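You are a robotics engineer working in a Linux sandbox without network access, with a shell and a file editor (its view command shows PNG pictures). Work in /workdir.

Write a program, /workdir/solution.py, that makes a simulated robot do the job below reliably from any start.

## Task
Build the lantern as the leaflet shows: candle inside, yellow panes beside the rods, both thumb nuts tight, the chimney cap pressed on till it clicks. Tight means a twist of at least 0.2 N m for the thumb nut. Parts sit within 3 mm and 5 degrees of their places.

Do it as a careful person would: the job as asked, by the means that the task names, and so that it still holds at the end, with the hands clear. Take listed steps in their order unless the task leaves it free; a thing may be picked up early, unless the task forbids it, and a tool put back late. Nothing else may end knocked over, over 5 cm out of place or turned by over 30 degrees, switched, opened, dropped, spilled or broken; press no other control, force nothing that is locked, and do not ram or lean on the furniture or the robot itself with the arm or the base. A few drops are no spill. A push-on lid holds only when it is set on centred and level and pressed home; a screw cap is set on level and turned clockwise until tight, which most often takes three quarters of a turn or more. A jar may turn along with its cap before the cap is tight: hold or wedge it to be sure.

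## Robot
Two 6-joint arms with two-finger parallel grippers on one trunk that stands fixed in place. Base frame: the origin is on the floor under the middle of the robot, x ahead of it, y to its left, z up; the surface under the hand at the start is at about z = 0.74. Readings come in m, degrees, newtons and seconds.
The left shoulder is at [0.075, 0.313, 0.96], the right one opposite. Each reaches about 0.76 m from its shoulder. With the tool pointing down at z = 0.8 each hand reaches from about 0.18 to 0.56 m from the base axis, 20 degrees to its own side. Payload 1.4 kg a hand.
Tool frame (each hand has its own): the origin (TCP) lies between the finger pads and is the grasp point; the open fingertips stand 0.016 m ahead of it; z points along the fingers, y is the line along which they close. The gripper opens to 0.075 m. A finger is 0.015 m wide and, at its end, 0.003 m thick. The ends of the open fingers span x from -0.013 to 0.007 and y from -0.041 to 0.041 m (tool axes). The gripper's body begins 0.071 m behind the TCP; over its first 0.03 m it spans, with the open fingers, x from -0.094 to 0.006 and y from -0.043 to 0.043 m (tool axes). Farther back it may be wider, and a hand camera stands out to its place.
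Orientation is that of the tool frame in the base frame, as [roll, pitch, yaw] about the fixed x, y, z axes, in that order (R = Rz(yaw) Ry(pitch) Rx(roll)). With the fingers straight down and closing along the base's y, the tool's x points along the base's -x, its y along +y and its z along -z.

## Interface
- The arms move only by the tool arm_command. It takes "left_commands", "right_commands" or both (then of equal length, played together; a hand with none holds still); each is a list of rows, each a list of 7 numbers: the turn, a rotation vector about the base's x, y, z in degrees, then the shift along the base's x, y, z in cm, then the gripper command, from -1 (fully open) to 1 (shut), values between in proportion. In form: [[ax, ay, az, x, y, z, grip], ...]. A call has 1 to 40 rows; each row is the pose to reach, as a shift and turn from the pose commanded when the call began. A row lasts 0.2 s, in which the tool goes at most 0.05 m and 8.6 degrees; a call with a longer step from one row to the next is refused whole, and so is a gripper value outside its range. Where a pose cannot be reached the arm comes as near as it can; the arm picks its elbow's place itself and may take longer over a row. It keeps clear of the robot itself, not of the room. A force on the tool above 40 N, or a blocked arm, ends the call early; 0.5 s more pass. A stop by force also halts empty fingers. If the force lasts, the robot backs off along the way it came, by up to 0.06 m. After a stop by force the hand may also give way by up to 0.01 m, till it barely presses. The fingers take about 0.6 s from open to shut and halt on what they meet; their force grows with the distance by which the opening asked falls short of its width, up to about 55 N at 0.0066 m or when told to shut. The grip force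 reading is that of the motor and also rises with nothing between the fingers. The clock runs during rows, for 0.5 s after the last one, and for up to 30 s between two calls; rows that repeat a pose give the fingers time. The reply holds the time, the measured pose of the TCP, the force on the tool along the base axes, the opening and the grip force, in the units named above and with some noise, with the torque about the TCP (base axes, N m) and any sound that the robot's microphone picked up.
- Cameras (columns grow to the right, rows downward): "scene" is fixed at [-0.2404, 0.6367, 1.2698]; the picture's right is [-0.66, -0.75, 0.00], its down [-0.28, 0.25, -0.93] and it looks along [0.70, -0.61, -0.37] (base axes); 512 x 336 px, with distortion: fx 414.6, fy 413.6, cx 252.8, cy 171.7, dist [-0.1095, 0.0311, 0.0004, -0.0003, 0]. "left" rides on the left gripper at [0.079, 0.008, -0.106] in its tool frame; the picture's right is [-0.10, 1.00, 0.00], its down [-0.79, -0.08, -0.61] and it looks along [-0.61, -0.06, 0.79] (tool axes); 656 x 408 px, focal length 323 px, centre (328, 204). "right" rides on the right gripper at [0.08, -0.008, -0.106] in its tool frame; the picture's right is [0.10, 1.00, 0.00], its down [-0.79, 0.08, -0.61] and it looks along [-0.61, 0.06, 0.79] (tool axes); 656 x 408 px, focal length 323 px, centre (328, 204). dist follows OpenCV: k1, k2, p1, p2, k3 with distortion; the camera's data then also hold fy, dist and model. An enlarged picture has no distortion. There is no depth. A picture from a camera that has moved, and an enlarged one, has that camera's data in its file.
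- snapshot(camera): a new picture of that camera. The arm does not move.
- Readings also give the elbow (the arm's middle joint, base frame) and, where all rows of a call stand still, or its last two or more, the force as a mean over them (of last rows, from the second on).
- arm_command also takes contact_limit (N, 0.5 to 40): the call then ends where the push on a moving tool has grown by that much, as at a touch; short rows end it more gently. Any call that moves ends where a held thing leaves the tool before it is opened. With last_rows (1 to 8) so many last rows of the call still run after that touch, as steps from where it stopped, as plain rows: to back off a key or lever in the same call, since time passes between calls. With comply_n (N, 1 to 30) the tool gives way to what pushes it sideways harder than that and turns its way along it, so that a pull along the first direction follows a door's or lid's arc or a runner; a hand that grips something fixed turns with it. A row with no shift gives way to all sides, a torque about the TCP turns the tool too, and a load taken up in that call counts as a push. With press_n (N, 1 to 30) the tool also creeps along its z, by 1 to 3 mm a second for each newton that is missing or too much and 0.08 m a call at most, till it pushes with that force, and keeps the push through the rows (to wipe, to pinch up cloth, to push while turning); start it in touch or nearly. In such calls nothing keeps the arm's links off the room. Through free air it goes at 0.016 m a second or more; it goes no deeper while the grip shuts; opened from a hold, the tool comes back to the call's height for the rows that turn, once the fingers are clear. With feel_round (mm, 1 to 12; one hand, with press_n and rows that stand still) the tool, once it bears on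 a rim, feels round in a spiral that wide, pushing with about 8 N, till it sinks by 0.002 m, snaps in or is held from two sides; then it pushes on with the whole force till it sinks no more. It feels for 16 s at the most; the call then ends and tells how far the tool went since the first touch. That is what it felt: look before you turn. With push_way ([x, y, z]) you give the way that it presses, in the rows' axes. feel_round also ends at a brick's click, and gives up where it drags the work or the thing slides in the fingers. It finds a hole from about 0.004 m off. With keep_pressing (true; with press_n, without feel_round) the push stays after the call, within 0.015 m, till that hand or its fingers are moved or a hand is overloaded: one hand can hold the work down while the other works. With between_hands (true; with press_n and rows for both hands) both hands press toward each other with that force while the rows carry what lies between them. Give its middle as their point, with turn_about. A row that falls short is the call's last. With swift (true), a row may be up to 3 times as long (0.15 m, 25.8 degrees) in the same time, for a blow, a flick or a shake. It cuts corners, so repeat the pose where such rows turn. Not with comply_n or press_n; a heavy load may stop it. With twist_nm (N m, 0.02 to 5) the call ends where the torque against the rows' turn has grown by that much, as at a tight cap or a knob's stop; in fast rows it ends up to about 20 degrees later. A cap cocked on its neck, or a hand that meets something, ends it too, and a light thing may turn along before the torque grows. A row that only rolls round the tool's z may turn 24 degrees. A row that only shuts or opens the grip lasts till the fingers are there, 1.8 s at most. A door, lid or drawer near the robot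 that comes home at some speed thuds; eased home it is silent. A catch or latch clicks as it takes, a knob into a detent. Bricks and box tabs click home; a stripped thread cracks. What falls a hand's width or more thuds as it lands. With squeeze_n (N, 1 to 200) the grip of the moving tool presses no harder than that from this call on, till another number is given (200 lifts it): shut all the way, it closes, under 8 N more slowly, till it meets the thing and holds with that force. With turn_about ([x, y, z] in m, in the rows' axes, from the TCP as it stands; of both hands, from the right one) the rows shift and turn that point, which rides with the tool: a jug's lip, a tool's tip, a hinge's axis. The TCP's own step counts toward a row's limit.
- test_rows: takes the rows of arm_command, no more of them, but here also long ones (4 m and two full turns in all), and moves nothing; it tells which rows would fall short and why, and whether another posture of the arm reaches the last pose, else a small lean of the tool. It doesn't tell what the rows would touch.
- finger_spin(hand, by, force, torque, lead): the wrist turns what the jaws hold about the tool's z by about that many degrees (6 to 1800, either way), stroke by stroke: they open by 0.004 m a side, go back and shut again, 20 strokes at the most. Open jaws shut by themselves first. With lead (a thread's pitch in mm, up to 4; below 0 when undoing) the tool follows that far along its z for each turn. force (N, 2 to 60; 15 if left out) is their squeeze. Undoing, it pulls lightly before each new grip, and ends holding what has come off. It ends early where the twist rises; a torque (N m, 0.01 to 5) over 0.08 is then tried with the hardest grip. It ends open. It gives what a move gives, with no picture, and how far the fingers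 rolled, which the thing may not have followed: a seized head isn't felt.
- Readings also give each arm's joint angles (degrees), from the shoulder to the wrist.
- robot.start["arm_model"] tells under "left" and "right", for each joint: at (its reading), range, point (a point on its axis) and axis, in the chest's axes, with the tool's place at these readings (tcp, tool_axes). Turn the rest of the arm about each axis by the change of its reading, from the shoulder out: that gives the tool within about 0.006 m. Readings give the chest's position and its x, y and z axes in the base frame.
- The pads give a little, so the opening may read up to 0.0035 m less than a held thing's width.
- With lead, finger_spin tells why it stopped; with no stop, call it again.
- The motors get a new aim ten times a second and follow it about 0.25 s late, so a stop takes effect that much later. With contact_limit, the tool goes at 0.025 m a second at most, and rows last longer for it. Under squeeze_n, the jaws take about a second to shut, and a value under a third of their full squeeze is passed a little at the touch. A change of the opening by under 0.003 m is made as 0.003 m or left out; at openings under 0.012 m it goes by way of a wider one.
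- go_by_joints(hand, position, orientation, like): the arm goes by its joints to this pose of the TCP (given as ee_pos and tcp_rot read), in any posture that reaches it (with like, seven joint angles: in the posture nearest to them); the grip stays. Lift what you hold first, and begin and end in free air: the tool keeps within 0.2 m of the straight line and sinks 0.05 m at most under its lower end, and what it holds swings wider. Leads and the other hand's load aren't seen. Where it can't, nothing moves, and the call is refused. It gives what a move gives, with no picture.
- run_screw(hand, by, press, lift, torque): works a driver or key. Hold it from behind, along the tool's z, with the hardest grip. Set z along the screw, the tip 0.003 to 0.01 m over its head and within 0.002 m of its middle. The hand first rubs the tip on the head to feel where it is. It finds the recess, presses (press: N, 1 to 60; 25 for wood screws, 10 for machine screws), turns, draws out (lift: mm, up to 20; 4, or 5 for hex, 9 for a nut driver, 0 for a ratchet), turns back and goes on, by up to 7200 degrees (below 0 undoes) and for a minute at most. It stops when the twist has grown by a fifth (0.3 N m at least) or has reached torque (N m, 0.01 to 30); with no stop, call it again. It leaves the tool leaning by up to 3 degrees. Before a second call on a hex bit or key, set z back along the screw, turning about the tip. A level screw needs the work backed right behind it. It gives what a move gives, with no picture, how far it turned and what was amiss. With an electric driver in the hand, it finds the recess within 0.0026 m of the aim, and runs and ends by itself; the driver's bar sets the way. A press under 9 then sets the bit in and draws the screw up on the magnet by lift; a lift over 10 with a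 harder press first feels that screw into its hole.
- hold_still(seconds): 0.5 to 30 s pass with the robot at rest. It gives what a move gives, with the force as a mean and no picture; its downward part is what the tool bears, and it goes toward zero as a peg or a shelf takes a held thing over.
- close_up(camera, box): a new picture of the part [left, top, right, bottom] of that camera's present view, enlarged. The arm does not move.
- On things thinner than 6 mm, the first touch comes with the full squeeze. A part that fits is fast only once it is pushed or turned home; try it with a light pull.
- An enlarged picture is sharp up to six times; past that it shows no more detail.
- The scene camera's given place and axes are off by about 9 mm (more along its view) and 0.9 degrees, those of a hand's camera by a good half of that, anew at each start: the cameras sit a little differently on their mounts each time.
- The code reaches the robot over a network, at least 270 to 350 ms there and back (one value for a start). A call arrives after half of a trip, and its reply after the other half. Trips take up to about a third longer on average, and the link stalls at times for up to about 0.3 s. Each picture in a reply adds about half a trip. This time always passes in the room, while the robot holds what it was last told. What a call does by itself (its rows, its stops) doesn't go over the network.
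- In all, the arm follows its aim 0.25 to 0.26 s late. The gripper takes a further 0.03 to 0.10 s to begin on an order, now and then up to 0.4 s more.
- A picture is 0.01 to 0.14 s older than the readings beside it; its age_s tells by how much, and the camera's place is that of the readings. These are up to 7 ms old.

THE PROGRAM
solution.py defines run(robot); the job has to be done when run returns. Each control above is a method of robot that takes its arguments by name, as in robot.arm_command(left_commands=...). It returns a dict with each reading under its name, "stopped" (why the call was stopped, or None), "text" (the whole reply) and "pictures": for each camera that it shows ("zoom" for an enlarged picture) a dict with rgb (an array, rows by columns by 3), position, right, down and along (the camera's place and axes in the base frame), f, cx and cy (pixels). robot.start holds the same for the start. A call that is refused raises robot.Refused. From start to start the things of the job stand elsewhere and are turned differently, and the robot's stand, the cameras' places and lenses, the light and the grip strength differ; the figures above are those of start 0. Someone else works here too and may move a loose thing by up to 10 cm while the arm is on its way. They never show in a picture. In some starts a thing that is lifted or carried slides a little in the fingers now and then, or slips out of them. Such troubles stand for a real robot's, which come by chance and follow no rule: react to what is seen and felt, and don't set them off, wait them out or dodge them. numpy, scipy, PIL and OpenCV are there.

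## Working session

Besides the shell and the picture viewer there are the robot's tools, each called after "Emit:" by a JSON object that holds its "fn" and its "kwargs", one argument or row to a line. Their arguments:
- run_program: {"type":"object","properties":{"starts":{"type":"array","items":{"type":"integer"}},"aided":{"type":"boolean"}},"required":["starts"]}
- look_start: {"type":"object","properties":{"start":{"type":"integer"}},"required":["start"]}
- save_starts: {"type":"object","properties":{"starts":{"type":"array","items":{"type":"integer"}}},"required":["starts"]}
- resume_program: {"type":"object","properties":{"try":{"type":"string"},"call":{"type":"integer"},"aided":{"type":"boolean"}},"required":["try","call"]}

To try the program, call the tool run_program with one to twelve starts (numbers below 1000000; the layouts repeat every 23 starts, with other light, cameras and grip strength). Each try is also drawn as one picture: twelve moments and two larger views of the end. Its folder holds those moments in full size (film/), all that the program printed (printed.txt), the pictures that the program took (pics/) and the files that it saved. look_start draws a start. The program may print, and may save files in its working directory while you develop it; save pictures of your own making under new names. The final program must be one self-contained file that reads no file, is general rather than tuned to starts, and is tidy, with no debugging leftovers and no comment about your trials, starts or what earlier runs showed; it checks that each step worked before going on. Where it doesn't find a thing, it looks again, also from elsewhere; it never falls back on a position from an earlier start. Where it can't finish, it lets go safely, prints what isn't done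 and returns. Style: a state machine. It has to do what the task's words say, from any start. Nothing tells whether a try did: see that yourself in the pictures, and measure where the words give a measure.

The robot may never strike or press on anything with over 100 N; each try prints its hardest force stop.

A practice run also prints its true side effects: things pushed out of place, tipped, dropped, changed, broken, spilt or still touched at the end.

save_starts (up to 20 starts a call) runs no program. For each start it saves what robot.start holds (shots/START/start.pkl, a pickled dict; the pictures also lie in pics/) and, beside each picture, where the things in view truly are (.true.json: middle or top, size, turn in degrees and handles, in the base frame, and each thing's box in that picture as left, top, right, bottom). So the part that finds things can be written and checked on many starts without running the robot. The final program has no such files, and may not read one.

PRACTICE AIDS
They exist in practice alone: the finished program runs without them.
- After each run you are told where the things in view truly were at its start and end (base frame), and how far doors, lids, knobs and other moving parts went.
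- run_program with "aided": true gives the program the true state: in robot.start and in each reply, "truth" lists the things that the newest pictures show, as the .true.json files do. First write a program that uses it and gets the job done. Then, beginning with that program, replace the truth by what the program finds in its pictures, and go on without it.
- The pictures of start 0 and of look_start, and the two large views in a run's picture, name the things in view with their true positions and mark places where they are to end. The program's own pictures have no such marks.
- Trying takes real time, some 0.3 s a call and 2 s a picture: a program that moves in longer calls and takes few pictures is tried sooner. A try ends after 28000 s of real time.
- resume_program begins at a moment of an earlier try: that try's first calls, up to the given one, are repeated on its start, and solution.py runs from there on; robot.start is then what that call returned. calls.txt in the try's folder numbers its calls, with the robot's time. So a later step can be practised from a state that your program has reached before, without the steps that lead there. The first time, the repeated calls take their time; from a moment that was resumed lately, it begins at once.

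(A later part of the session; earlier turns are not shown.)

```bash
cd /workdir; for r in runs/052*; do echo $r; awk '/dropped [0-9]/{p=1} p' $r/trace.txt | grep -a -v "anchor\|dropped . \(left\|right\)\|poised\|lowered\|pushed\|== find\|== choose\|== recover\|slide" | cut -c1-210 | head -64; done
```

```text
runs/052_start280
207 t438 dropped 3 scene [[426.5 266.6 903.9] yaw -131.8 lean 169.1] [([0.514, 0.389, 0.802], -93.0, 4), ([0.47, 0.338, 0.797], -87.0, 55)]
209 t438 TROUBLE insert dropped on purpose
216 t450 seen_at red pane share 0.28 n 466 [[467.3 385.6 748.8] yaw 86.6 lean 0.5] [ 0.35  1.31  0.24  0.05 -0.27  0.15] 0.4141
224 t466 identify red pane share 0.85 n 599 [[431.2 316.4 766.8] yaw -86.7 lean 55.7]  [(0.85, 'red pane', 56), (0.51, 'red pane', 66)]
224 t466 found red pane [[431.2 316.4 766.8] yaw -86.7 lean 55.7]
224 t466/579/45 ===== fetch red pane
226 t478 refresh rack share 0.83 n 135 [[443.4 346.2 738.3] yaw -3.7 lean 0.5] [ 0.36 -0.4  -0.45 -0.12  0.09 -0.1 ]
227 t483 at grasp [-0.74  0.61 -0.98 -0.13 -0.01 -0.12]
229 t485 shut 0.0026 [-0.68  0.31 -0.79  0.03 -0.1  -0.2 ]
230 t487/599/45 ===== insert 
234 t500 observe red pane share 0.96 n 276 [[333.1 -26.3 885.6] yaw -103.1 lean 0.7] [-1.39  0.39  2.44  0.17  0.51  0.26] vs truth [ 0.  -1.   1.1] tilt 0 
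240 t514 observe red pane share 0.94 n 263 [[331.6 -30.5 861.9] yaw -103.7 lean 0.3] [ 0.13 -0.1   0.83  0.06  0.31 -0.06] vs truth [ 0.5 -0.7  1.4] tilt 0 
243 t522 observe red pane share 0.71 n 16 [[331.7 -30.1 762.7] yaw -103.7 lean 0.1] [ 0.    0.25 -3.   -0.07 -0.05 -0.  ] vs truth [-0.1  0.1 -0.8] tilt 0 
243 t522/660/51 ===== leave 
248 t528 observe red pane share 0.72 n 126 [[331.3 -29.9 762.3] yaw -103.7 lean 0.1] [-0.   -0.21 -1.67  0.06  0.04 -0.03] vs truth [ 0.3  0.2 -1.2] tilt 0 
248 t528 plan_rim 5.091 left [[506.7 299.5 838.6] yaw -178.8 lean 116.6] slant -20
248 t528/674/56 ===== fetch red pane
251 t544 refresh rack share 0.94 n 157 [[442.8 345.1 738.8] yaw -3.0 lean 0.6] [-0.47 -1.19  0.47  0.22  0.11  0.72]
252 t548 at grasp [ 2.    0.73  0.23 -0.06  0.08  0.28]
254 t551 shut 0.0024 [-6.68 10.74 -0.21 -2.67 -1.59  1.21]
255 t554/693/56 ===== insert 
255 t554/693/56 ===== pass_on 
255 t554 meeting [[471.8  58.5 965.2] yaw -147.5 lean 102.2] [[404.5 -10.5 996.5] yaw -76.4 lean 114.1] [-12.0, 27.0, 125.0, -44.0, -46.0, 96.0] [54.0, 11.0, 120.0, -7.0, -33.0, 64.0]
260 t572 refresh red pane share 0.97 n 297 [[489.9  17.3 953.4] yaw -73.4 lean 66.1] [-3.11 -1.11 -5.08  0.06  2.98  0.03]
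262 t581 refresh red pane share 0.97 n 197 [[489.3  17.1 953.3] yaw -73.1 lean 66.0] [ 0.01 -0.35  0.51 -0.18  0.27  0.11]
263 t585 at grasp [ 0.38 -0.21  0.55  0.01 -0.11 -0.02]
265 t589 shut 0.0026 [ 0.13 -0.57  0.45  0.01 -0.11 -0.02]
270 t601/751/60 ===== insert 
270 t601/751/60 ===== pass_on 
270 t601 meeting [[429.5 -38.7 980. ] yaw 165.0 lean 90.0] [[448.3  39.2 980. ] yaw -170.0 lean 90.0] [14.0, 35.0, 121.0, -62.0, 63.0, -91.0] [-13.0, 36.0, 118.0, -65.0, -64.0, 89.0]
274 t617 refresh red pane share 0.91 n 296 [[430.4 -53.1 978.4] yaw -15.1 lean 90.6] [ 3.98  2.6  -1.63 -0.51 -0.    0.54]
277 t628 refresh red pane share 0.87 n 217 [[428.5 -53.  982.3] yaw -14.3 lean 90.2] [-1.94 -3.95 -0.41  0.41 -0.84 -0.1 ]
278 t632 at grasp [-0.8   0.76  0.06  0.01  0.08  0.06]
280 t635 shut 0.0026 [-0.41  0.72 -0.01 -0.08  0.07 -0.04]
285 t647/807/62 ===== insert 
289 t656 dropped 4 scene [[ 462.   -15.7 1007.7] yaw -165.7 lean 97.7] [([0.461, -0.025, 0.749], -25.0, 84)]
291 t656 TROUBLE insert dropped on purpose
298 t670 seen_at red pane share 0.24 n 446 [[465.5 384.9 747.3] yaw 86.9 lean 0.6] [ 0.91  2.49 -1.35 -0.03 -0.24 -0.08] 0
306 t694 identify red pane share 0.74 n 315 [[421.   -8.9 743.7] yaw 64.2 lean 91.3]  [(0.0, 'red pane', 91), (0.0, 'red pane', 96)]
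308 t702 candidates ['red pane'] [(0.16, [411.0, 12.0, 792.0]), (0.14, [388.0, -2.0, 792.0]), (0.11, [461.0, -14.0, 792.0]), (0.06, [468.0, -60.0, 792.0])]
316 t719 identify red pane share 0.86 n 645 [[483.4  12.9 743.3] yaw -25.3 lean 84.6]  [(0.86, 'red pane', 85), (0.86, 'red pane', 85), (0.65, 'red pane', 91), (0.63, 'red pane', 92)]
316 t719 found red pane [[483.4  12.9 743.3] yaw -25.3 lean 84.6]
316 t719 plan_rim inf
316 t719/889/80 ===== regrip red pane
316 t719 TROUBLE regrip no way to take the red pane
321 t744 seen_at red pane share 0.29 n 388 [[467.3 387.  750.3] yaw 87.1 lean 0.8] [ 3.11  0.86  1.74  0.17 -0.19  0.06] 0
329 t763 identify red pane share 0.76 n 221 [[420.9 -11.1 740.7] yaw -117.6 lean 91.5]  [(0.0, 'red pane', 92), (0.0, 'red pane', 84)]
331 t771 candidates ['red pane'] [(0.15, [409.0, 16.0, 792.0]), (0.14, [386.0, -0.0, 792.0]), (0.11, [460.0, -15.0, 792.0]), (0.06, [449.0, -67.0, 792.0])]
339 t787 identify red pane share 0.86 n 632 [[483.4  13.3 743.8] yaw 154.9 lean 85.1]  [(0.86, 'red pane', 85), (0.84, 'red pane', 85), (0.65, 'red pane', 93), (0.65, 'red pane', 93)]
339 t787 found red pane [[483.4  13.3 743.8] yaw 154.9 lean 85.1]
339 t787 plan_rim inf
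339 t787/959/97 ===== regrip red pane
339 t787 TROUBLE regrip no way to take the red pane
343 t807 seen_at red pane share 0.22 n 339 [[466.2 381.3 747.2] yaw 86.9 lean 0.7] [-2.63  1.65 -1.38  0.04  0.28 -0.16] 0
351 t826 identify red pane share 0.77 n 155 [[421.4 -10.4 743.8] yaw -113.7 lean 88.1]  [(0.0, 'red pane', 88), (0.0, 'red pane', 87)]
353 t834 candidates ['red pane'] [(0.16, [410.0, 14.0, 792.0]), (0.15, [387.0, -2.0, 792.0]), (0.11, [460.0, -14.0, 792.0]), (0.06, [450.0, -69.0, 792.0])]
361 t848 identify red pane share 0.88 n 679 [[483.5  13.7 743.5] yaw 154.5 lean 84.6]  [(0.88, 'red pane', 85), (0.87, 'red pane', 85), (0.58, 'red pane', 94), (0.54, 'red pane', 94)]
361 t848 found red pane [[483.5  13.7 743.5] yaw 154.5 lean 84.6]
361 t848 plan_rim inf
361 t848/1023/110 ===== regrip red pane
361 t848 TROUBLE regrip no way to take the red pane
365 t869 seen_at red pane share 0.24 n 395 [[467.1 380.8 747.2] yaw 86.6 lean 0.4] [-3.02  0.7  -1.43 -0.15  0.01 -0.37] 0
373 t890 identify red pane share 0.75 n 213 [[419.9 -11.9 740. ] yaw -117.4 lean 92.0]  [(0.0, 'red pane', 92), (0.0, 'red pane', 84)]
375 t899 candidates ['red pane'] [(0.16, [410.0, 15.0, 792.0]), (0.14, [392.0, -3.0, 792.0]), (0.11, [460.0, -15.0, 792.0]), (0.07, [450.0, -68.0, 792.0])]
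runs/052_start283
259 t586 dropped 5 scene [[458.6 251.7 913. ] yaw -119.8 lean 168.2] [([0.435, 0.292, 0.818], -105.0, 31), ([0.413, 0.347, 0.802], -87.0, 4), ([0.368, 0.345, 0.802], -87.0, 3)]
261 t586 TROUBLE insert dropped on purpose
268 t600 seen_at red pane share 0.32 n 396 [[464.6 353.5 744.5] yaw 93.1 lean 0.6] [ 1.12 -0.81 -4.45  0.03  0.01  0.1 ] 0.2414
276 t618 identify red pane share 0.43 n 466 [[507.3 310.5 743.4] yaw 87.1 lean 31.3]  [(0.43, 'red pane', 31), (0.38, 'red pane', 94)]
278 t626 candidates ['red pane'] []
280 t628 candidates ['red pane'] [(0.03, [461.0, -424.0, 792.0])]
288 t645 identify red pane share 0.32 n 135 [[ 277.  -480.1  762. ] yaw 158.9 lean 40.9]  [(np.float64(0.0), 'red pane', 41), (np.float64(0.0), 'red pane', 51)]
290 t654 candidates ['red pane'] [(0.04, [414.0, 300.0, 802.0])]
298 t672 identify red pane share 0.56 n 569 [[456.2 354.9 808.8] yaw 155.6 lean 83.7]  [(0.56, 'red pane', 84), (np.float64(0.48), 'red pane', 33)]
300 t679 candidates ['red pane'] []
302 t685 candidates ['red pane'] [(0.05, [476.0, 336.0, 802.0])]
310 t706 identify red pane share 0.80 n 550 [[465.2 287.9 765.2] yaw 74.7 lean 32.1]  [(0.8, 'red pane', 32), (0.77, 'red pane', 32), (0.57, 'red pane', 83), (0.56, 'red pane', 85)]
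310 t706 found red pane [[465.2 287.9 765.2] yaw 74.7 lean 32.1]
310 t706/809/68 ===== fetch red pane
312 t718 refresh rack share 0.96 n 211 [[443.  310.9 738.7] yaw 2.7 lean 0.3] [ 0.14 -0.28 -0.53 -0.13 -0.22 -0.22]
313 t723 at grasp [-0.1   1.22 -1.2   0.25 -0.09 -0.1 ]
315 t726 shut 0.0025 [-0.61 -0.28 -2.93  0.22 -0.08  0.19]
316 t728/828/68 ===== insert 
320 t741 observe red pane share 0.84 n 295 [[338.2  -8.9 869.1] yaw -79.5 lean 0.4] [  3.48  -0.46 -15.44  -0.08  -0.38   0.08] vs truth [ 0.3 -3.9  3.6] tilt 1 
327 t757 observe red pane share 0.90 n 314 [[333.   -1.9 869.4] yaw -79.3 lean 1.3] [-7.57 -1.81 -1.67 -1.01  2.41  0.3 ] vs truth [-0.4 -0.   0.9] tilt 1 
334 t772 observe red pane share 0.93 n 303 [[334.4  -6.5 861.6] yaw -79.7 lean 0.6] [ 0.24 -0.07  0.29  0.59 -0.2  -0.09] vs truth [-0.8 -0.5  1.1] tilt 1 
335 t777/909/73 ===== leave 
340 t782 observe red pane share 1.00 n 120 [[334.   -6.  763.8] yaw -79.6 lean 0.1] [-0.01  0.05 -0.22 -0.02  0.07  0.02] vs truth [ 0.3 -0.   0.3] tilt 0 
340 t782/919/73 ===== fetch red pane
342 t794 refresh rack share 0.79 n 522 [[437.1 302.5 738.8] yaw -3.2 lean 0.2] [-6.28 -8.12  0.12 -0.02 -0.16 -5.98]
343 t799 at grasp [-0.25  1.47 -1.4  -0.09  0.31  0.03]
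345 t802 shut 0.0191 [ 1.29 -0.81 -0.47  0.01  0.17 -0.85]
345 t802 TROUBLE fetch the fingers missed the red pane
350 t809 large rack share 0.60 n 292 [[ 529.1 -184.2  748.2] yaw -0.2 lean 0.7]
352 t814 large rack share 0.62 n 291 [[ 529.3 -187.   750.1] yaw -1.4 lean 0.4]
354 t821 large rack share 0.97 n 349 [[429.7 293.1 738.5] yaw -12.2 lean 0.2]
358 t831 seen_at red pane share 0.34 n 367 [[459.6 330.2 748.6] yaw 77.9 lean 0.5] [ 2.51  0.57 -1.43  0.04  0.54  0.09] 0.3661
366 t849 identify red pane share 0.90 n 673 [[456.8 260.3 776.4] yaw 51.3 lean 54.1]  [(0.9, 'red pane', 54), (0.75, 'red pane', 57)]
366 t849 found red pane [[456.8 260.3 776.4] yaw 51.3 lean 54.1]
366 t849 plan_rim 2.113 right [[424.9 246.7 815. ] yaw -66.5 lean 122.8] slant 0
366 t849/991/87 ===== fetch red pane
368 t861 refresh rack share 0.91 n 873 [[429.3 291.9 738.9] yaw -12.4 lean 0.4] [ 0.94 -1.33 -1.11 -0.37  0.01 -0.21]
369 t866 at grasp [-0.67 -1.12 -0.64  0.07 -0.06  0.21]
371 t869 shut 0.0028 [ 0.83 -1.77 -0.48  0.03 -0.    0.27]
372 t872/1011/88 ===== insert 
372 t872/1011/88 ===== pass_on 
372 t872 meeting [[451.1 -53.3 966.8] yaw -22.6 lean 101.4] [[ 415.2   11.7 1009.6] yaw 69.6 lean 131.6] [17.0, 11.0, 131.0, -30.0, 62.0, 61.0] [-45.0, 3.0, 109.0, 17.0, 1.0, -54.0]
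376 t886 refresh red pane share 0.97 n 260 [[475.8 -15.9 937.9] yaw 78.1 lean 43.6] [-0.97  1.66 -5.06 -0.35  3.08  0.2 ]
378 t892 refresh red pane share 0.99 n 218 [[476.4 -15.8 936.2] yaw 78.0 lean 43.2] [ 0.54  0.6  -1.59  0.53  0.41  0.11]
379 t897 at grasp [ 0.8  -0.76  1.6   0.2   0.16  0.01]
381 t900 shut 0.0025 [-0.45 -0.29  1.4  -0.01  0.05  0.13]
386 t910/1064/89 ===== insert 
390 t919 dropped 1 scene [[ 367.9    3.  1004. ] yaw 73.0 lean 136.9] [([0.454, -0.073, 0.748], -97.0, 89), ([0.41, 0.334, 0.802], -103.0, 4)]
392 t919 TROUBLE insert dropped on purpose
399 t934 seen_at red pane share 0.29 n 378 [[459.  325.4 748.5] yaw 77.5 lean 0.5] [-0.99  1.17 -0.12 -0.05  0.1  -0.13] 0
407 t953 identify red pane share 0.57 n 203 [[413.  -68.7 734.4] yaw 94.2 lean 84.2]  [(0.0, 'red pane', 84), (0.0, 'red pane', 91)]
409 t961 candidates ['red pane'] [(0.14, [456.0, -35.0, 792.0]), (0.13, [418.0, -6.0, 792.0]), (0.11, [376.0, -58.0, 792.0]), (0.1, [356.0, -3.0, 792.0]), (0.06, [498.0, -34.0, 792.0])]
417 t977 identify red pane share 0.91 n 610 [[406.3 -64.7 746.8] yaw -96.2 lean 90.3]  [(0.91, 'red pane', 90), (0.86, 'red pane', 90), (0.56, 'red pane', 79), (0.52, 'red pane', 79)]
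417 t977 found red pane [[406.3 -64.7 746.8] yaw -96.2 lean 90.3]
417 t977 plan_rim inf
417 t977/1137/106 ===== regrip red pane
417 t977 TROUBLE regrip no way to take the red pane
421 t995 seen_at red pane share 0.26 n 372 [[458.2 328.3 745.4] yaw 77.7 lean 0.2] [ 1.75  2.58 -3.24  0.11 -0.2   0.07] 0
430 t1016 identify red pane share 0.74 n 330 [[406.3 -68.5 741. ] yaw -94.8 lean 88.1]  [(0.0, 'red pane', 88), (0.0, 'red pane', 92)]
432 t1025 candidates ['red pane'] [(0.15, [456.0, -35.0, 792.0]), (0.12, [414.0, -4.0, 792.0]), (0.11, [374.0, -58.0, 792.0]), (0.08, [354.0, -3.0, 792.0]), (0.06, [496.0, -34.0, 792.0])]
440 t1044 identify red pane share 0.90 n 514 [[404.7 -64.8 746.8] yaw -96.6 lean 89.5]  [(0.9, 'red pane', 90), (0.83, 'red pane', 90), (0.53, 'red pane', 80), (0.41, 'red pane', 77)]
440 t1044 found red pane [[404.7 -64.8 746.8] yaw -96.6 lean 89.5]
440 t1044 plan_rim inf
440 t1044/1208/121 ===== regrip red pane
runs/052_start289
262 t558 dropped 1 scene [[474.4 217.5 875.5] yaw -117.2 lean 163.4] [([0.511, 0.248, 0.802], -99.0, 4), ([0.466, 0.245, 0.782], -99.0, 54)]
264 t558 TROUBLE insert dropped on purpose
271 t572 seen_at red pane share 0.32 n 363 [[471.9 256.4 747.8] yaw 81.3 lean 0.2] [ 0.78 -2.59 -1.82 -0.17  0.13  0.04] 0.7806
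279 t598 identify red pane share 0.92 n 371 [[431.  251.4 751.2] yaw -98.9 lean 53.8]  [(0.92, 'red pane', 54), (0.69, 'red pane', 96)]
279 t598 found red pane [[431.  251.4 751.2] yaw -98.9 lean 53.8]
279 t598/729/46 ===== fetch red pane
281 t605 refresh rack share 0.94 n 109 [[440.2 219.6 739.5] yaw -8.7 lean 0.6] [-0.03 -0.45 -0.19 -0.23  0.16  0.09]
282 t609 at grasp [ 0.06 -0.91  0.17  0.27 -0.04  0.12]
284 t612 shut 0.0025 [ 0.38 -0.35  0.31  0.12  0.06 -0.07]
285 t614/744/46 ===== insert 
290 t627 observe red pane share 0.89 n 290 [[336.7 -17.2 887.2] yaw -91.4 lean 0.4] [ 0.17  0.1   2.94 -0.11 -0.3  -0.01] vs truth [-0.2 -0.3  0.7] tilt 0 
294 t634 observe red pane share 0.92 n 275 [[334.7 -19.7 864.3] yaw -92.1 lean 0.3] [ 0.14 -0.75 -0.16  0.07 -0.01 -0.27] vs truth [-0.3  0.3  0.8] tilt 0 
295 t640/786/47 ===== leave 
300 t645 observe red pane share 0.92 n 107 [[334.7 -18.3 763.3] yaw -91.9 lean 0.1] [ 0.   -0.25 -0.71  0.07 -0.01  0.  ] vs truth [-0.3  0.4 -0.2] tilt 0 
300 t645 plan_rim 2.406 right [[502.3 193.9 810.7] yaw -170.1 lean 107.4] slant -10
300 t645/796/50 ===== fetch red pane
303 t659 refresh rack share 0.89 n 267 [[440.5 218.7 738.9] yaw -8.5 lean 0.3] [ 0.47 -0.82 -0.62 -0.03 -0.37  0.17]
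304 t663 at grasp [-1.52  2.52 -0.29 -0.07 -0.42 -0.45]
306 t666 shut 0.0027 [-3.97  9.36 -0.08 -1.58  0.06 -1.02]
307 t669/816/50 ===== insert 
307 t669/816/50 ===== pass_on 
307 t669 meeting [[442.5 -67.5 977. ] yaw 138.1 lean 112.5] [[ 422.3   29.4 1001.1] yaw 41.9 lean 112.5] [11.0, 14.0, 129.0, -19.0, 53.0, -105.0] [-28.0, 0.0, 126.0, -7.0, -39.0, -65.0]
310 t680 refresh red pane share 0.99 n 219 [[465.9 -39.  947.6] yaw 58.3 lean 56.3] [ 1.79 -0.16 -4.02 -0.13 -1.03 -0.43]
312 t687 refresh red pane share 0.84 n 221 [[467.6 -38.7 946.6] yaw 57.5 lean 56.8] [ 1.48 -0.72 -1.11  0.24  1.09  0.13]
313 t691 at grasp [-0.1  -0.45  0.1  -0.07 -0.09 -0.03]
315 t694 shut 0.0025 [ 0.49 -1.19 -0.37  0.13  0.07 -0.22]
320 t704/857/52 ===== insert 
324 t714 dropped 5 scene [[ 369.8  -31.8 1033.1] yaw 57.8 lean 126.6] [([0.486, -0.192, 0.75], 40.0, 96)]
326 t714 TROUBLE insert dropped on purpose
333 t730 seen_at red pane share 0.33 n 371 [[470.8 256.8 745.5] yaw 81.5 lean 0.2] [ 2.16 -1.28 -3.12 -0.09 -0.41  0.03] 3.267e-05
341 t750 identify red pane share 0.63 n 99 [[ 510.4 -131.6  761.9] yaw 115.1 lean 80.1]  [(0.0, 'red pane', 80), (0.0, 'red pane', 85)]
343 t759 candidates ['red pane'] [(0.23, [439.0, -116.0, 792.0]), (0.14, [466.0, -164.0, 792.0])]
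351 t773 identify red pane share 0.71 n 441 [[ 451.  -221.8  749.6] yaw 130.5 lean 95.4]  [(0.0, 'red pane', 95), (0.0, 'red pane', 87)]
359 t792 identify red pane share 0.88 n 700 [[ 458.4 -152.   745.3] yaw -139.7 lean 85.2]  [(0.88, 'red pane', 85), (0.82, 'red pane', 85), (0.61, 'red pane', 79), (0.57, 'red pane', 79)]
359 t792 found red pane [[ 458.4 -152.   745.3] yaw -139.7 lean 85.2]
359 t792 plan_rim inf
359 t792/950/72 ===== regrip red pane
359 t792 TROUBLE regrip no way to take the red pane
363 t812 seen_at red pane share 0.26 n 378 [[469.6 257.6 747.1] yaw 81.7 lean 0.1] [ 2.78  0.08 -1.52 -0.23 -0.18  0.17] 0
372 t833 identify red pane share 0.62 n 146 [[ 455.1 -233.4  739.5] yaw 135.4 lean 89.3]  [(0.0, 'red pane', 89), (0.0, 'red pane', 88)]
374 t842 candidates ['red pane'] [(0.23, [443.0, -120.0, 792.0]), (0.16, [464.0, -148.0, 792.0])]
382 t860 identify red pane share 0.87 n 631 [[ 460.  -152.8  744.8] yaw -139.7 lean 85.0]  [(0.87, 'red pane', 85), (0.86, 'red pane', 85), (0.57, 'red pane', 80), (0.55, 'red pane', 98)]
382 t860 found red pane [[ 460.  -152.8  744.8] yaw -139.7 lean 85.0]
382 t860 plan_rim inf
382 t860/1016/86 ===== regrip red pane
382 t860 TROUBLE regrip no way to take the red pane
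386 t880 seen_at red pane share 0.27 n 356 [[467.2 256.8 744.5] yaw 81.5 lean 0.3] [ 1.64  2.34 -4.2   0.07 -0.05 -0.  ] 0.0001903
395 t903 identify red pane share 0.84 n 218 [[ 459.7 -152.3  744.8] yaw 39.4 lean 84.7]  [(0.0, 'red pane', 85), (0.0, 'red pane', 89)]
397 t910 candidates ['red pane'] [(0.21, [438.0, -115.0, 792.0])]
405 t928 identify red pane share 0.88 n 662 [[ 460.9 -151.6  743.2] yaw 40.1 lean 84.7]  [(0.0, 'red pane', 85), (0.0, 'red pane', 99)]
407 t934 candidates ['red pane'] [(0.22, [449.0, -136.0, 792.0]), (0.18, [467.0, -159.0, 792.0])]
415 t956 identify red pane share 0.86 n 642 [[ 460.1 -152.5  744.4] yaw 40.0 lean 84.4]  [(0.86, 'red pane', 84), (0.86, 'red pane', 84), (0.57, 'red pane', 85), (0.53, 'red pane', 97)]
415 t956 found red pane [[ 460.1 -152.5  744.4] yaw 40.0 lean 84.4]
415 t956 plan_rim inf
415 t956/1110/105 ===== regrip red pane
415 t956 TROUBLE regrip no way to take the red pane
419 t973 seen_at red pane share 0.21 n 328 [[463.7 257.1 745.1] yaw 81.8 lean 0.5] [ 1.39  5.74 -3.59  0.24 -0.02  0.27] 0.005405
428 t997 identify red pane share 0.83 n 302 [[ 459.6 -153.7  743.2] yaw -140.3 lean 84.3]  [(0.0, 'red pane', 84), (0.0, 'red pane', 89)]
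430 t1005 candidates ['red pane'] [(0.21, [438.0, -118.0, 792.0]), (0.17, [468.0, -159.0, 792.0]), (0.11, [425.0, -91.0, 792.0])]
438 t1026 identify red pane share 0.83 n 649 [[ 462.5 -152.6  740.8] yaw -139.4 lean 85.0]  [(0.0, 'red pane', 85), (0.0, 'red pane', 97)]
446 t1049 identify red pane share 0.86 n 690 [[ 458.8 -152.3  746. ] yaw -140.2 lean 84.2]  [(0.86, 'red pane', 84), (0.81, 'red pane', 85), (0.63, 'red pane', 81), (0.63, 'red pane', 81)]
446 t1049 found red pane [[ 458.8 -152.3  746. ] yaw -140.2 lean 84.2]
446 t1049 plan_rim inf
446 t1049/1196/124 ===== regrip red pane
```

```bash
cd /workdir; ls; wc -l src/*; cat dev/build.py; cat dev/main.py
```

```text
dev
old
pics
r
runs
s
shots
solution.py
src
start0
t
tmp
    17 src/00_head.py
   127 src/10_geometry.py
    75 src/20_kinematics.py
   150 src/30_shapes.py
   110 src/35_parts.py
   367 src/40_vision.py
   139 src/50_calibration.py
   159 src/55_arm.py
   229 src/60_workplace.py
   350 src/65_finding.py
   253 src/70_handling.py
   380 src/75_fitting.py
   258 src/80_job.py
  2614 total
"""build.py [final] [key=value ...]: writes /workdir/solution.py"""
import glob,sys,json,re
src=''
for f in sorted(glob.glob('/workdir/src/*.py')): src+=('\n\n' if src else '')+open(f).read().rstrip('\n')+'\n'
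args=dict(a.split('=',1) if '=' in a else (a,1) for a in sys.argv[1:])
if 'final' in args:
    src=''.join(l for l in src.splitlines(True) if '#DBG' not in l)
else:
    src+=open('/workdir/dev/tail.py').read().replace("json.load(open('/workdir/dev/config.json'))",repr(args))
    src+='\n'+open('/workdir/dev/'+args.get('main','main')+'.py').read()
compile(src,'solution.py','exec'); open('/workdir/solution.py','w').write(src); print(len(src.splitlines()),'lines')
def against_truth(w, thing, T):
    """the fitted pose's centre relative to the base, less the true one (base axes, mm)"""
    b = truth('lantern base'); nm = {'post': 'grooved post', 'red pane': 'red glass', 'yellow pane': 'yellow glass', 'candle': 'candle', 'roof': 'lantern roof', 'nut': 'thumb nut', 'cap': 'chimney cap'}[thing.kind.name]
    ts = truth(nm)
    if not b or not ts: return ''
    rel = apply(T, thing.shape.middle) - w.base.centre
    t = min(ts, key=lambda t: length(np.subtract(t['centre'], b[0]['centre']) - rel))
    return f"vs truth {((rel - np.subtract(t['centre'], b[0]['centre'])) * 1e3).round(1)} tilt {t.get('tilt')}"

def checkpoint(job, state):
    os.makedirs('ck', exist_ok=True); job.state = state
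    dump(job, f"ck/{DEV['robot'].calls}.pkl"); say('=====', state, job.part.kind.name if job.part and state in ('fetch', 'regrip') else '')
    if 'lookouts' in CONFIG and state == 'choose':
        say('things', *(f"{t.kind.name} {fmt(t.pose)}" for t in job.things if t.parent is None))
        for k, (arm, picture) in enumerate(job.lookouts(job.right)): dump((picture, DEV['robot'].truth), f'dbg/lookout{k}.pkl')
        return True
    return CONFIG.get('until') in (state, f'{state}:{job.part and job.part.kind.name}') or job.setbacks > int(CONFIG.get('setbacks', 99)) or os.path.exists('/workdir/STOP')

def run(robot):
    robot = DEV['robot'] = Wrap(robot)
    for k in CONFIG.get('skip', '').split(','): FITTINGS.pop(k.replace('_', ' '), None)
    try:
        if 'ck' in CONFIG:
            job = load('/workdir/runs/' + CONFIG['ck'] + '.pkl'); robot.calls = int(CONFIG['ck'].split('/')[-1])
            if 'do' in CONFIG: exec(open(f"/workdir/dev/{CONFIG['do']}.py").read(), globals(), globals().update(job=job, robot=robot) or globals())
            state = CONFIG.get('state', job.state)
        else:
            job, state = Job(robot), 'survey'
        job.work(state)
        if 'after' in CONFIG: exec(open(f"/workdir/dev/{CONFIG['after']}.py").read(), globals().update(job=job, robot=robot) or globals())
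        say('END')
    except Exception:
        import traceback; say(traceback.format_exc())
    print(' ' * 2500)

if 'drop' in CONFIG:
    DROPS = [int(v) for v in CONFIG['drop'].split(',')]
    _stand_by, LANDED = Job.stand_by, []
    def stand_by(self, arm, place):
        n = sum(t.fitted for t in self.things)
        if n not in DROPS: return _stand_by(self, arm, place)
        DROPS.remove(n); r = DEV['robot']; thing = arm.held
        rng = np.random.default_rng(int(abs(r.start['left_ee_pos'][0]) * 1e4) + n + int(CONFIG.get('seed', 0)))
        T = self.holding(arm, place, FITTINGS[thing.kind.name].entry + 14 * MM)
        self.travel(self.other(arm), self.watching(arm, place, T))
        path = self.route(arm, T)
        if path is None: self.park(self.other(arm)); path = self.route(arm, T)
        k = int(rng.integers(0, 6)); real = r.r
        class Opener:
            def arm_command(s, **kw):
                rows = kw[arm.hand + '_commands'][:k + 2]
                for row in rows[k:]: row[6] = arm.grip_for((thing.kind.width + 16) * MM)
                return real.arm_command(**{arm.hand + '_commands': rows})
        r.r = Opener()
        with suppress(Trouble): arm.play(path)
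        r.r = real; arm.take_stock(); arm.grip = arm.grip_for((thing.kind.width + 16) * MM)
        r.hold_still(seconds=1)
        for cam in ('scene', 'right', 'left'):
            r.snapshot(camera=cam)
            say('dropped', k, cam, arm.pose, [(t['centre'], t.get('yaw'), t.get('tilt')) for t in truth(thing.kind.name.split()[-1]) if t.get('tilt', 0) > 2 or t['centre'][2] > 0.817 and 'stand' not in t['name']])
        if 'pretend' in CONFIG:
            arm.held = arm.busy_with = None; arm.move(rise(arm.pose, 0.03))
            self.things.remove(thing); pics = [self.look_round(arm, 0)]
            ts = [t for t in truth(thing.kind.name.split()[0] + ' glass') if all(length(np.subtract(t['centre'], c)) > 0.012 for c in LANDED + [o.centre for o in self.things if o.shape is PANE and not o.fitted])]
            spot = vec(*ts[0]['centre']) if ts else self.rack.centre; LANDED.append(spot.copy()); trs = list(r.truth)
            spot = spot + rng.normal(size=3) * 0.012; tried = []
            points = spot + 0.05 * np.vstack([np.eye(3), -np.eye(3)]) * (1, 1, 0.4)
            for viewer, el in ((arm, 70), (arm, 54), (arm, 36), (arm, 54), (self.right, 50)):
                with suppress(Trouble):
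                    self.travel(viewer, self.vantage(viewer, (), points, 0.28, el, tried=tried))
                    pics.append(self.look(viewer, spot + 2.5 * (points - spot), 3.5)); pics[-1].blockers = self.blockers(viewer, ()); tried.append(unit(spot - pics[-1].eye))
            self.park(self.right)
            dump((pics, trs + list(r.truth), thing.kind, spot, LANDED[-1], self), f'dbg/drop{n}.pkl')
            say('landed', k, [(t['name'][:3], t['centre'], t.get('yaw'), t.get('tilt'), t.get('foot_top_z')) for t in truth('glass') if t.get('tilt', 0) > 3 or abs(t['centre'][2] - 0.802) > 0.002], self.rack.pose)
            self.things.append(thing); thing.parent, thing.local, thing.fitted = self.base, place, True
            self.part = None
            if not DROPS: self.setbacks = 1000
        raise Trouble('dropped on purpose')
    Job.stand_by = stand_by
```

```bash
cd /workdir; cat src/80_job*
```

```text
# ---------------------------------------------------------------- the job

WORK_SPOT, RACK_NEAR = (0.285, -0.015, 87), 0.44
PATIENCE = 50  # steps in which no part gets fitted


class Job(Fitter):
    """The state machine: each state does one step and names the next."""

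    def __init__(self, robot):
        super().__init__(robot)
        self.part = self.place = self.way = self.rack_home = None
        self.things.append(Thing(KINDS["base"], np.eye(4), self.calibration))
        self.surveyed, self.steps, self.most_fitted, self.strays = False, 0, 0, []

    def work(self, state):
        while state != "done":
            if checkpoint(self, state): break  #DBG
            self.steps += 1
            try:
                state = getattr(self, state)() if self.steps < PATIENCE else self.give_up()
            except (Trouble, self.robot.Refused) as trouble:
                say("TROUBLE", state, trouble)  #DBG
                print(f"{state}: {trouble}")
                state, self.setbacks = "recover", self.setbacks + 1

    def survey(self):
        """Learn how the arms and cameras truly sit, by looking at the fingers and at the base."""
        for arm in self.arms:
            self.see_fingers(arm)
        self.park(self.left)
        self.find_base()
        for arm in (self.right, self.left):
            seen = [self.view_base(arm, *view) for view in ((0, 50), (-40, 45), (40, 55), (0, 72))]
            self.park(arm)
            if sum(seen) < 3:
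                raise Trouble("the base is not seen well")
        self.surveyed, self.base.lost = True, False
        return "find"

    def find(self):
        """Look for all that has not been found yet, or has been lost."""
        if self.base.lost:
            return "review"
        if not self.named("rack"):
            self.stock_rack()
        if self.rack.lost:
            self.rack.put(self.find_fixture(self.left, self.rack.kind, self.frame(self.rack)[1], self.rack))
            self.rack.lost = False
        self.strays += [thing for thing in self.things if thing.lost]
        self.things = [thing for thing in self.things if not thing.lost]
        for thing in self.strays[:]:
            if self.trace(thing):
                self.strays.remove(thing)
                self.things.append(thing)
        for name in ("roof", "board"):
            if not self.named(name):
                self.things.append(Thing(KINDS[name], self.find_fixture(self.right, KINDS[name], KINDS[name].shape)))
        missing = [name for name, fitting in FITTINGS.items() for _ in fitting.places[len(self.named(name)):]]
        if missing:
            self.find_small(missing, self.strays)
        self.strays = []
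        return "insert" if self.part and self.part.parent in self.arms else "choose"

    def review(self):
        """See anew where the base stands, and the roof, which a nut may drag within its play."""
        free = [arm for arm in self.arms if not arm.held]
        self.calibration.place_base(self.base.pose, 4 * MM, 2.5)
        self.base.lost = not all([self.view_base(arm, 0, 40) for arm in free])
        if self.base.lost:
            self.find_base()
        elif len(free) == 2 and not self.open_places("roof"):
            roof, place = self.named("roof")[0], places_of("roof")[0]
            T = self.observe(self.right, roof, place, [spread(1 * MM, 0.5)])
            if T is not None and length(origin(T) - origin(self.base.pose @ place)) < 2.5 * MM:
                self.settled(roof, T, place)
        return "find"

    def trace(self, thing):
        """Whether a lost part is seen at its place on the base, or back in the rack."""
        thing.lost = False
        for place in self.open_places(thing.kind.name):
            if length(level(self.offset(thing, place))) < 25 * MM:
                T = self.seen_at(thing.kind, self.base.pose @ place)
                if T is not None:
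                    self.settled(thing, T, place)
                    return True
        if thing.slot is not None and self.seen_at(thing.kind, self.rack.pose @ thing.slot) is not None:
            thing.parent, thing.local = self.rack, thing.slot
            return True
        return False

    def stock_rack(self):
        """Find the rack, and tell its panes apart by their colour."""
        posts = [pose(vec(x, -66, 10) * MM) for x in RACK_ROW]
        panes = [flat_pose(x * MM, 40 * MM, 10 * MM, 90) for x in RACK_ROW]
        full = Shape().add(RACK, np.eye(4))
        for slot in posts:
            full.add(POST, slot)
        rack = Thing(KINDS["rack"], self.find_fixture(self.left, KINDS["rack"], full))
        picture = self.look(self.left)
        strip = [(x * MM, 0, z * MM) for x in range(-35, 36, 5) for z in (85, 90, 95)]
        panes.sort(key=lambda slot: picture.redness(apply(rack.pose @ slot, strip)))
        say("redness", [round(picture.redness(apply(rack.pose @ slot, strip)), 2) for slot in panes], [slot[0, 3] for slot in panes])  #DBG
        self.things.append(rack)
        for name, slot in zip(["post"] * 4 + ["yellow pane"] * 2 + ["red pane"] * 2, posts + panes):
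            self.things.append(Thing(KINDS[name], slot, rack))
            self.things[-1].slot = slot

    def recover(self):
        """After trouble, let go of all but a part that is on its way to the lantern."""
        for arm in sorted(self.arms, key=lambda arm: arm.held is not None):
            thing = arm.held
            gripped, in_turn = thing and arm.grips(thing.kind), thing and thing is self.part
            sitting = in_turn and self.engaged(thing, self.place)
            if gripped and in_turn and self.way and not (sitting and thing.shape in FASTENERS):
                self.lift_clear(arm, self.place)
            elif gripped and not sitting:
                self.put_away(arm)
            elif arm.busy_with:
                if thing:
                    thing.put(thing.pose)
                    thing.lost = True
                self.let_go(arm.busy_with, arm)
        return "find" if self.surveyed else "survey"

    def way_to_work(self):
        """Poses that take the base back toward the robot, then sideways and round to the work spot."""
        (x, y, _), yaw = origin(self.base.pose), yaw_of(self.base.pose)
        askew = wrap(WORK_SPOT[2] - yaw, 180)
        change = vec(WORK_SPOT[0] - x, WORK_SPOT[1] - y, askew - np.clip(askew, -10, 10))
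        count = int(np.abs(change * (1, 1, 2 * MM)).sum() / 0.035) + 2
        return [flat_pose(x + change[0] * (1 - (1 - s) ** 2), y + change[1] * s ** 2, TABLE, yaw + change[2] * s ** 2)
                for s in np.linspace(0, 1, count)]

    def draw_base(self):
        self.way = None
        self.shove(self.base, self.way_to_work(), self.arms)
        return "find"

    def choose(self):
        """Name the next step of the leaflet."""
        name = next((name for name in FITTINGS if self.open_places(name)), None)
        fitted = sum(thing.fitted for thing in self.things)
        if fitted > self.most_fitted:
            self.most_fitted, self.steps, self.setbacks = fitted, 0, 0
        leeway = 3 if fitted else 1
        if self.loose("roof") and not near(self.base.pose, self.way_to_work()[-1], 12 * MM * leeway, 6 * leeway):
            return "draw_base"
        if name in ("roof", None) and self.rack_home is not None:
            return "return_rack"
        if name is None:
            return "withdraw"
        fitting = FITTINGS[name]
        arms = [arm for arm in self.arms if arm.hand in fitting.hands]
        self.part, self.place = min(itertools.product(self.loose(name), self.open_places(name)), key=lambda pair: (
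            not self.engaged(*pair), lean_of(pair[0].pose) > 10, pair[0].centre[0],
            -length(apply(self.base.pose, origin(pair[1])) - ROOTS[arms[-1].hand])))
        if name == "post" and self.part.parent is None:
            arms = self.arms
        self.adopt(self.plan(self.part, [self.base.pose @ self.place], arms, fitting.tilts, fitting.entry + LIFT / 2))
        if self.way is None and self.part.shape is PANE and self.part.local is not self.part.slot:
            self.way = self.plan_rim(self.part)
        if self.part.parent is self.rack:
            too_far = self.rack.pose[0, 3] - RACK_NEAR
            if too_far > 15 * MM and len(self.loose("post")) < 2 or too_far > -15 * MM and self.way is None:
                return "draw_rack"
        return "fetch" if self.way else "regrip"

    def adopt(self, way):
        """Go by a plan, whose end tells which way round the part takes its place."""
        self.way = way
        if way and way.end is not None:
            self.place = inverse(self.base.pose) @ way.end

    def draw_rack(self):
        x, y, _ = origin(self.rack.pose)
        if self.rack_home is None:
            self.rack_home = self.rack.pose
        yaw = np.clip(yaw_of(self.rack.pose), -20, 15)
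        self.move_rack(flat_pose(min(RACK_NEAR, x - 20 * MM), max(y, 0.22), TABLE, yaw))
        return "find"

    def return_rack(self):
        self.move_rack(self.rack_home)
        if near(self.rack.pose, self.rack_home, 15 * MM, 12):
            self.rack_home = None
        return "find"

    def move_rack(self, T):
        self.way = None
        count = int(length(origin(T) - origin(self.rack.pose)) / 0.03) + 2
        self.shove(self.rack, [between(self.rack.pose, T, s) for s in np.linspace(0, 1, count)], [self.left])

    def regrip(self):
        self.set_aside(self.part)
        return "find"

    def fetch(self):
        lift = 2 * LIFT if self.way.end is None else 0 if self.engaged(self.part, self.place) else LIFT
        self.pick_up(self.part, self.way, lift)
        return "insert"

    def pass_on(self):
        """Pass a pane that is held anyhow from hand to hand, till the left one holds it as usual."""
        giver = self.part.parent
        self.adopt(self.pass_over(giver, self.base.pose @ self.place if giver is self.right else None))
        return "insert"

    def insert(self):
        if self.way.end is None:
            return "pass_on"
        arm = self.part.parent
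        self.stand_by(arm, self.place)
        self.seat(arm, self.place)
        return {"nut": "tighten", "cap": "press"}.get(self.part.kind.name, "leave")

    def tighten(self):
        arm = self.part.parent
        self.park(self.other(arm))
        self.hand_over(arm)
        self.screw_down(arm, self.part, self.place)
        self.part.fast = True
        self.let_go(self.part.kind, arm)
        return "find"

    def press(self):
        arm = self.part.parent
        self.park(self.other(arm))
        self.hand_over(arm)
        self.press_home(arm, self.part)
        self.part.fast = True
        self.let_go(self.part.kind, arm)
        return "find"

    def leave(self):
        self.release(self.part.parent, self.place)
        return "choose"

    def withdraw(self):
        for arm in self.arms:
            self.park(arm)
        return "done"

    def give_up(self):
        """Put down what the hands hold, draw them back and tell what is not done."""
        self.way = None
        for step in (self.recover, self.withdraw):
            try:
                step()
            except (Trouble, self.robot.Refused) as trouble:
                print(f"give_up: {trouble}")
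        print("Not done:", ", ".join(name for name in FITTINGS for _ in self.open_places(name)))
        return "done"


def run(robot):
    Job(robot).work("survey")
```

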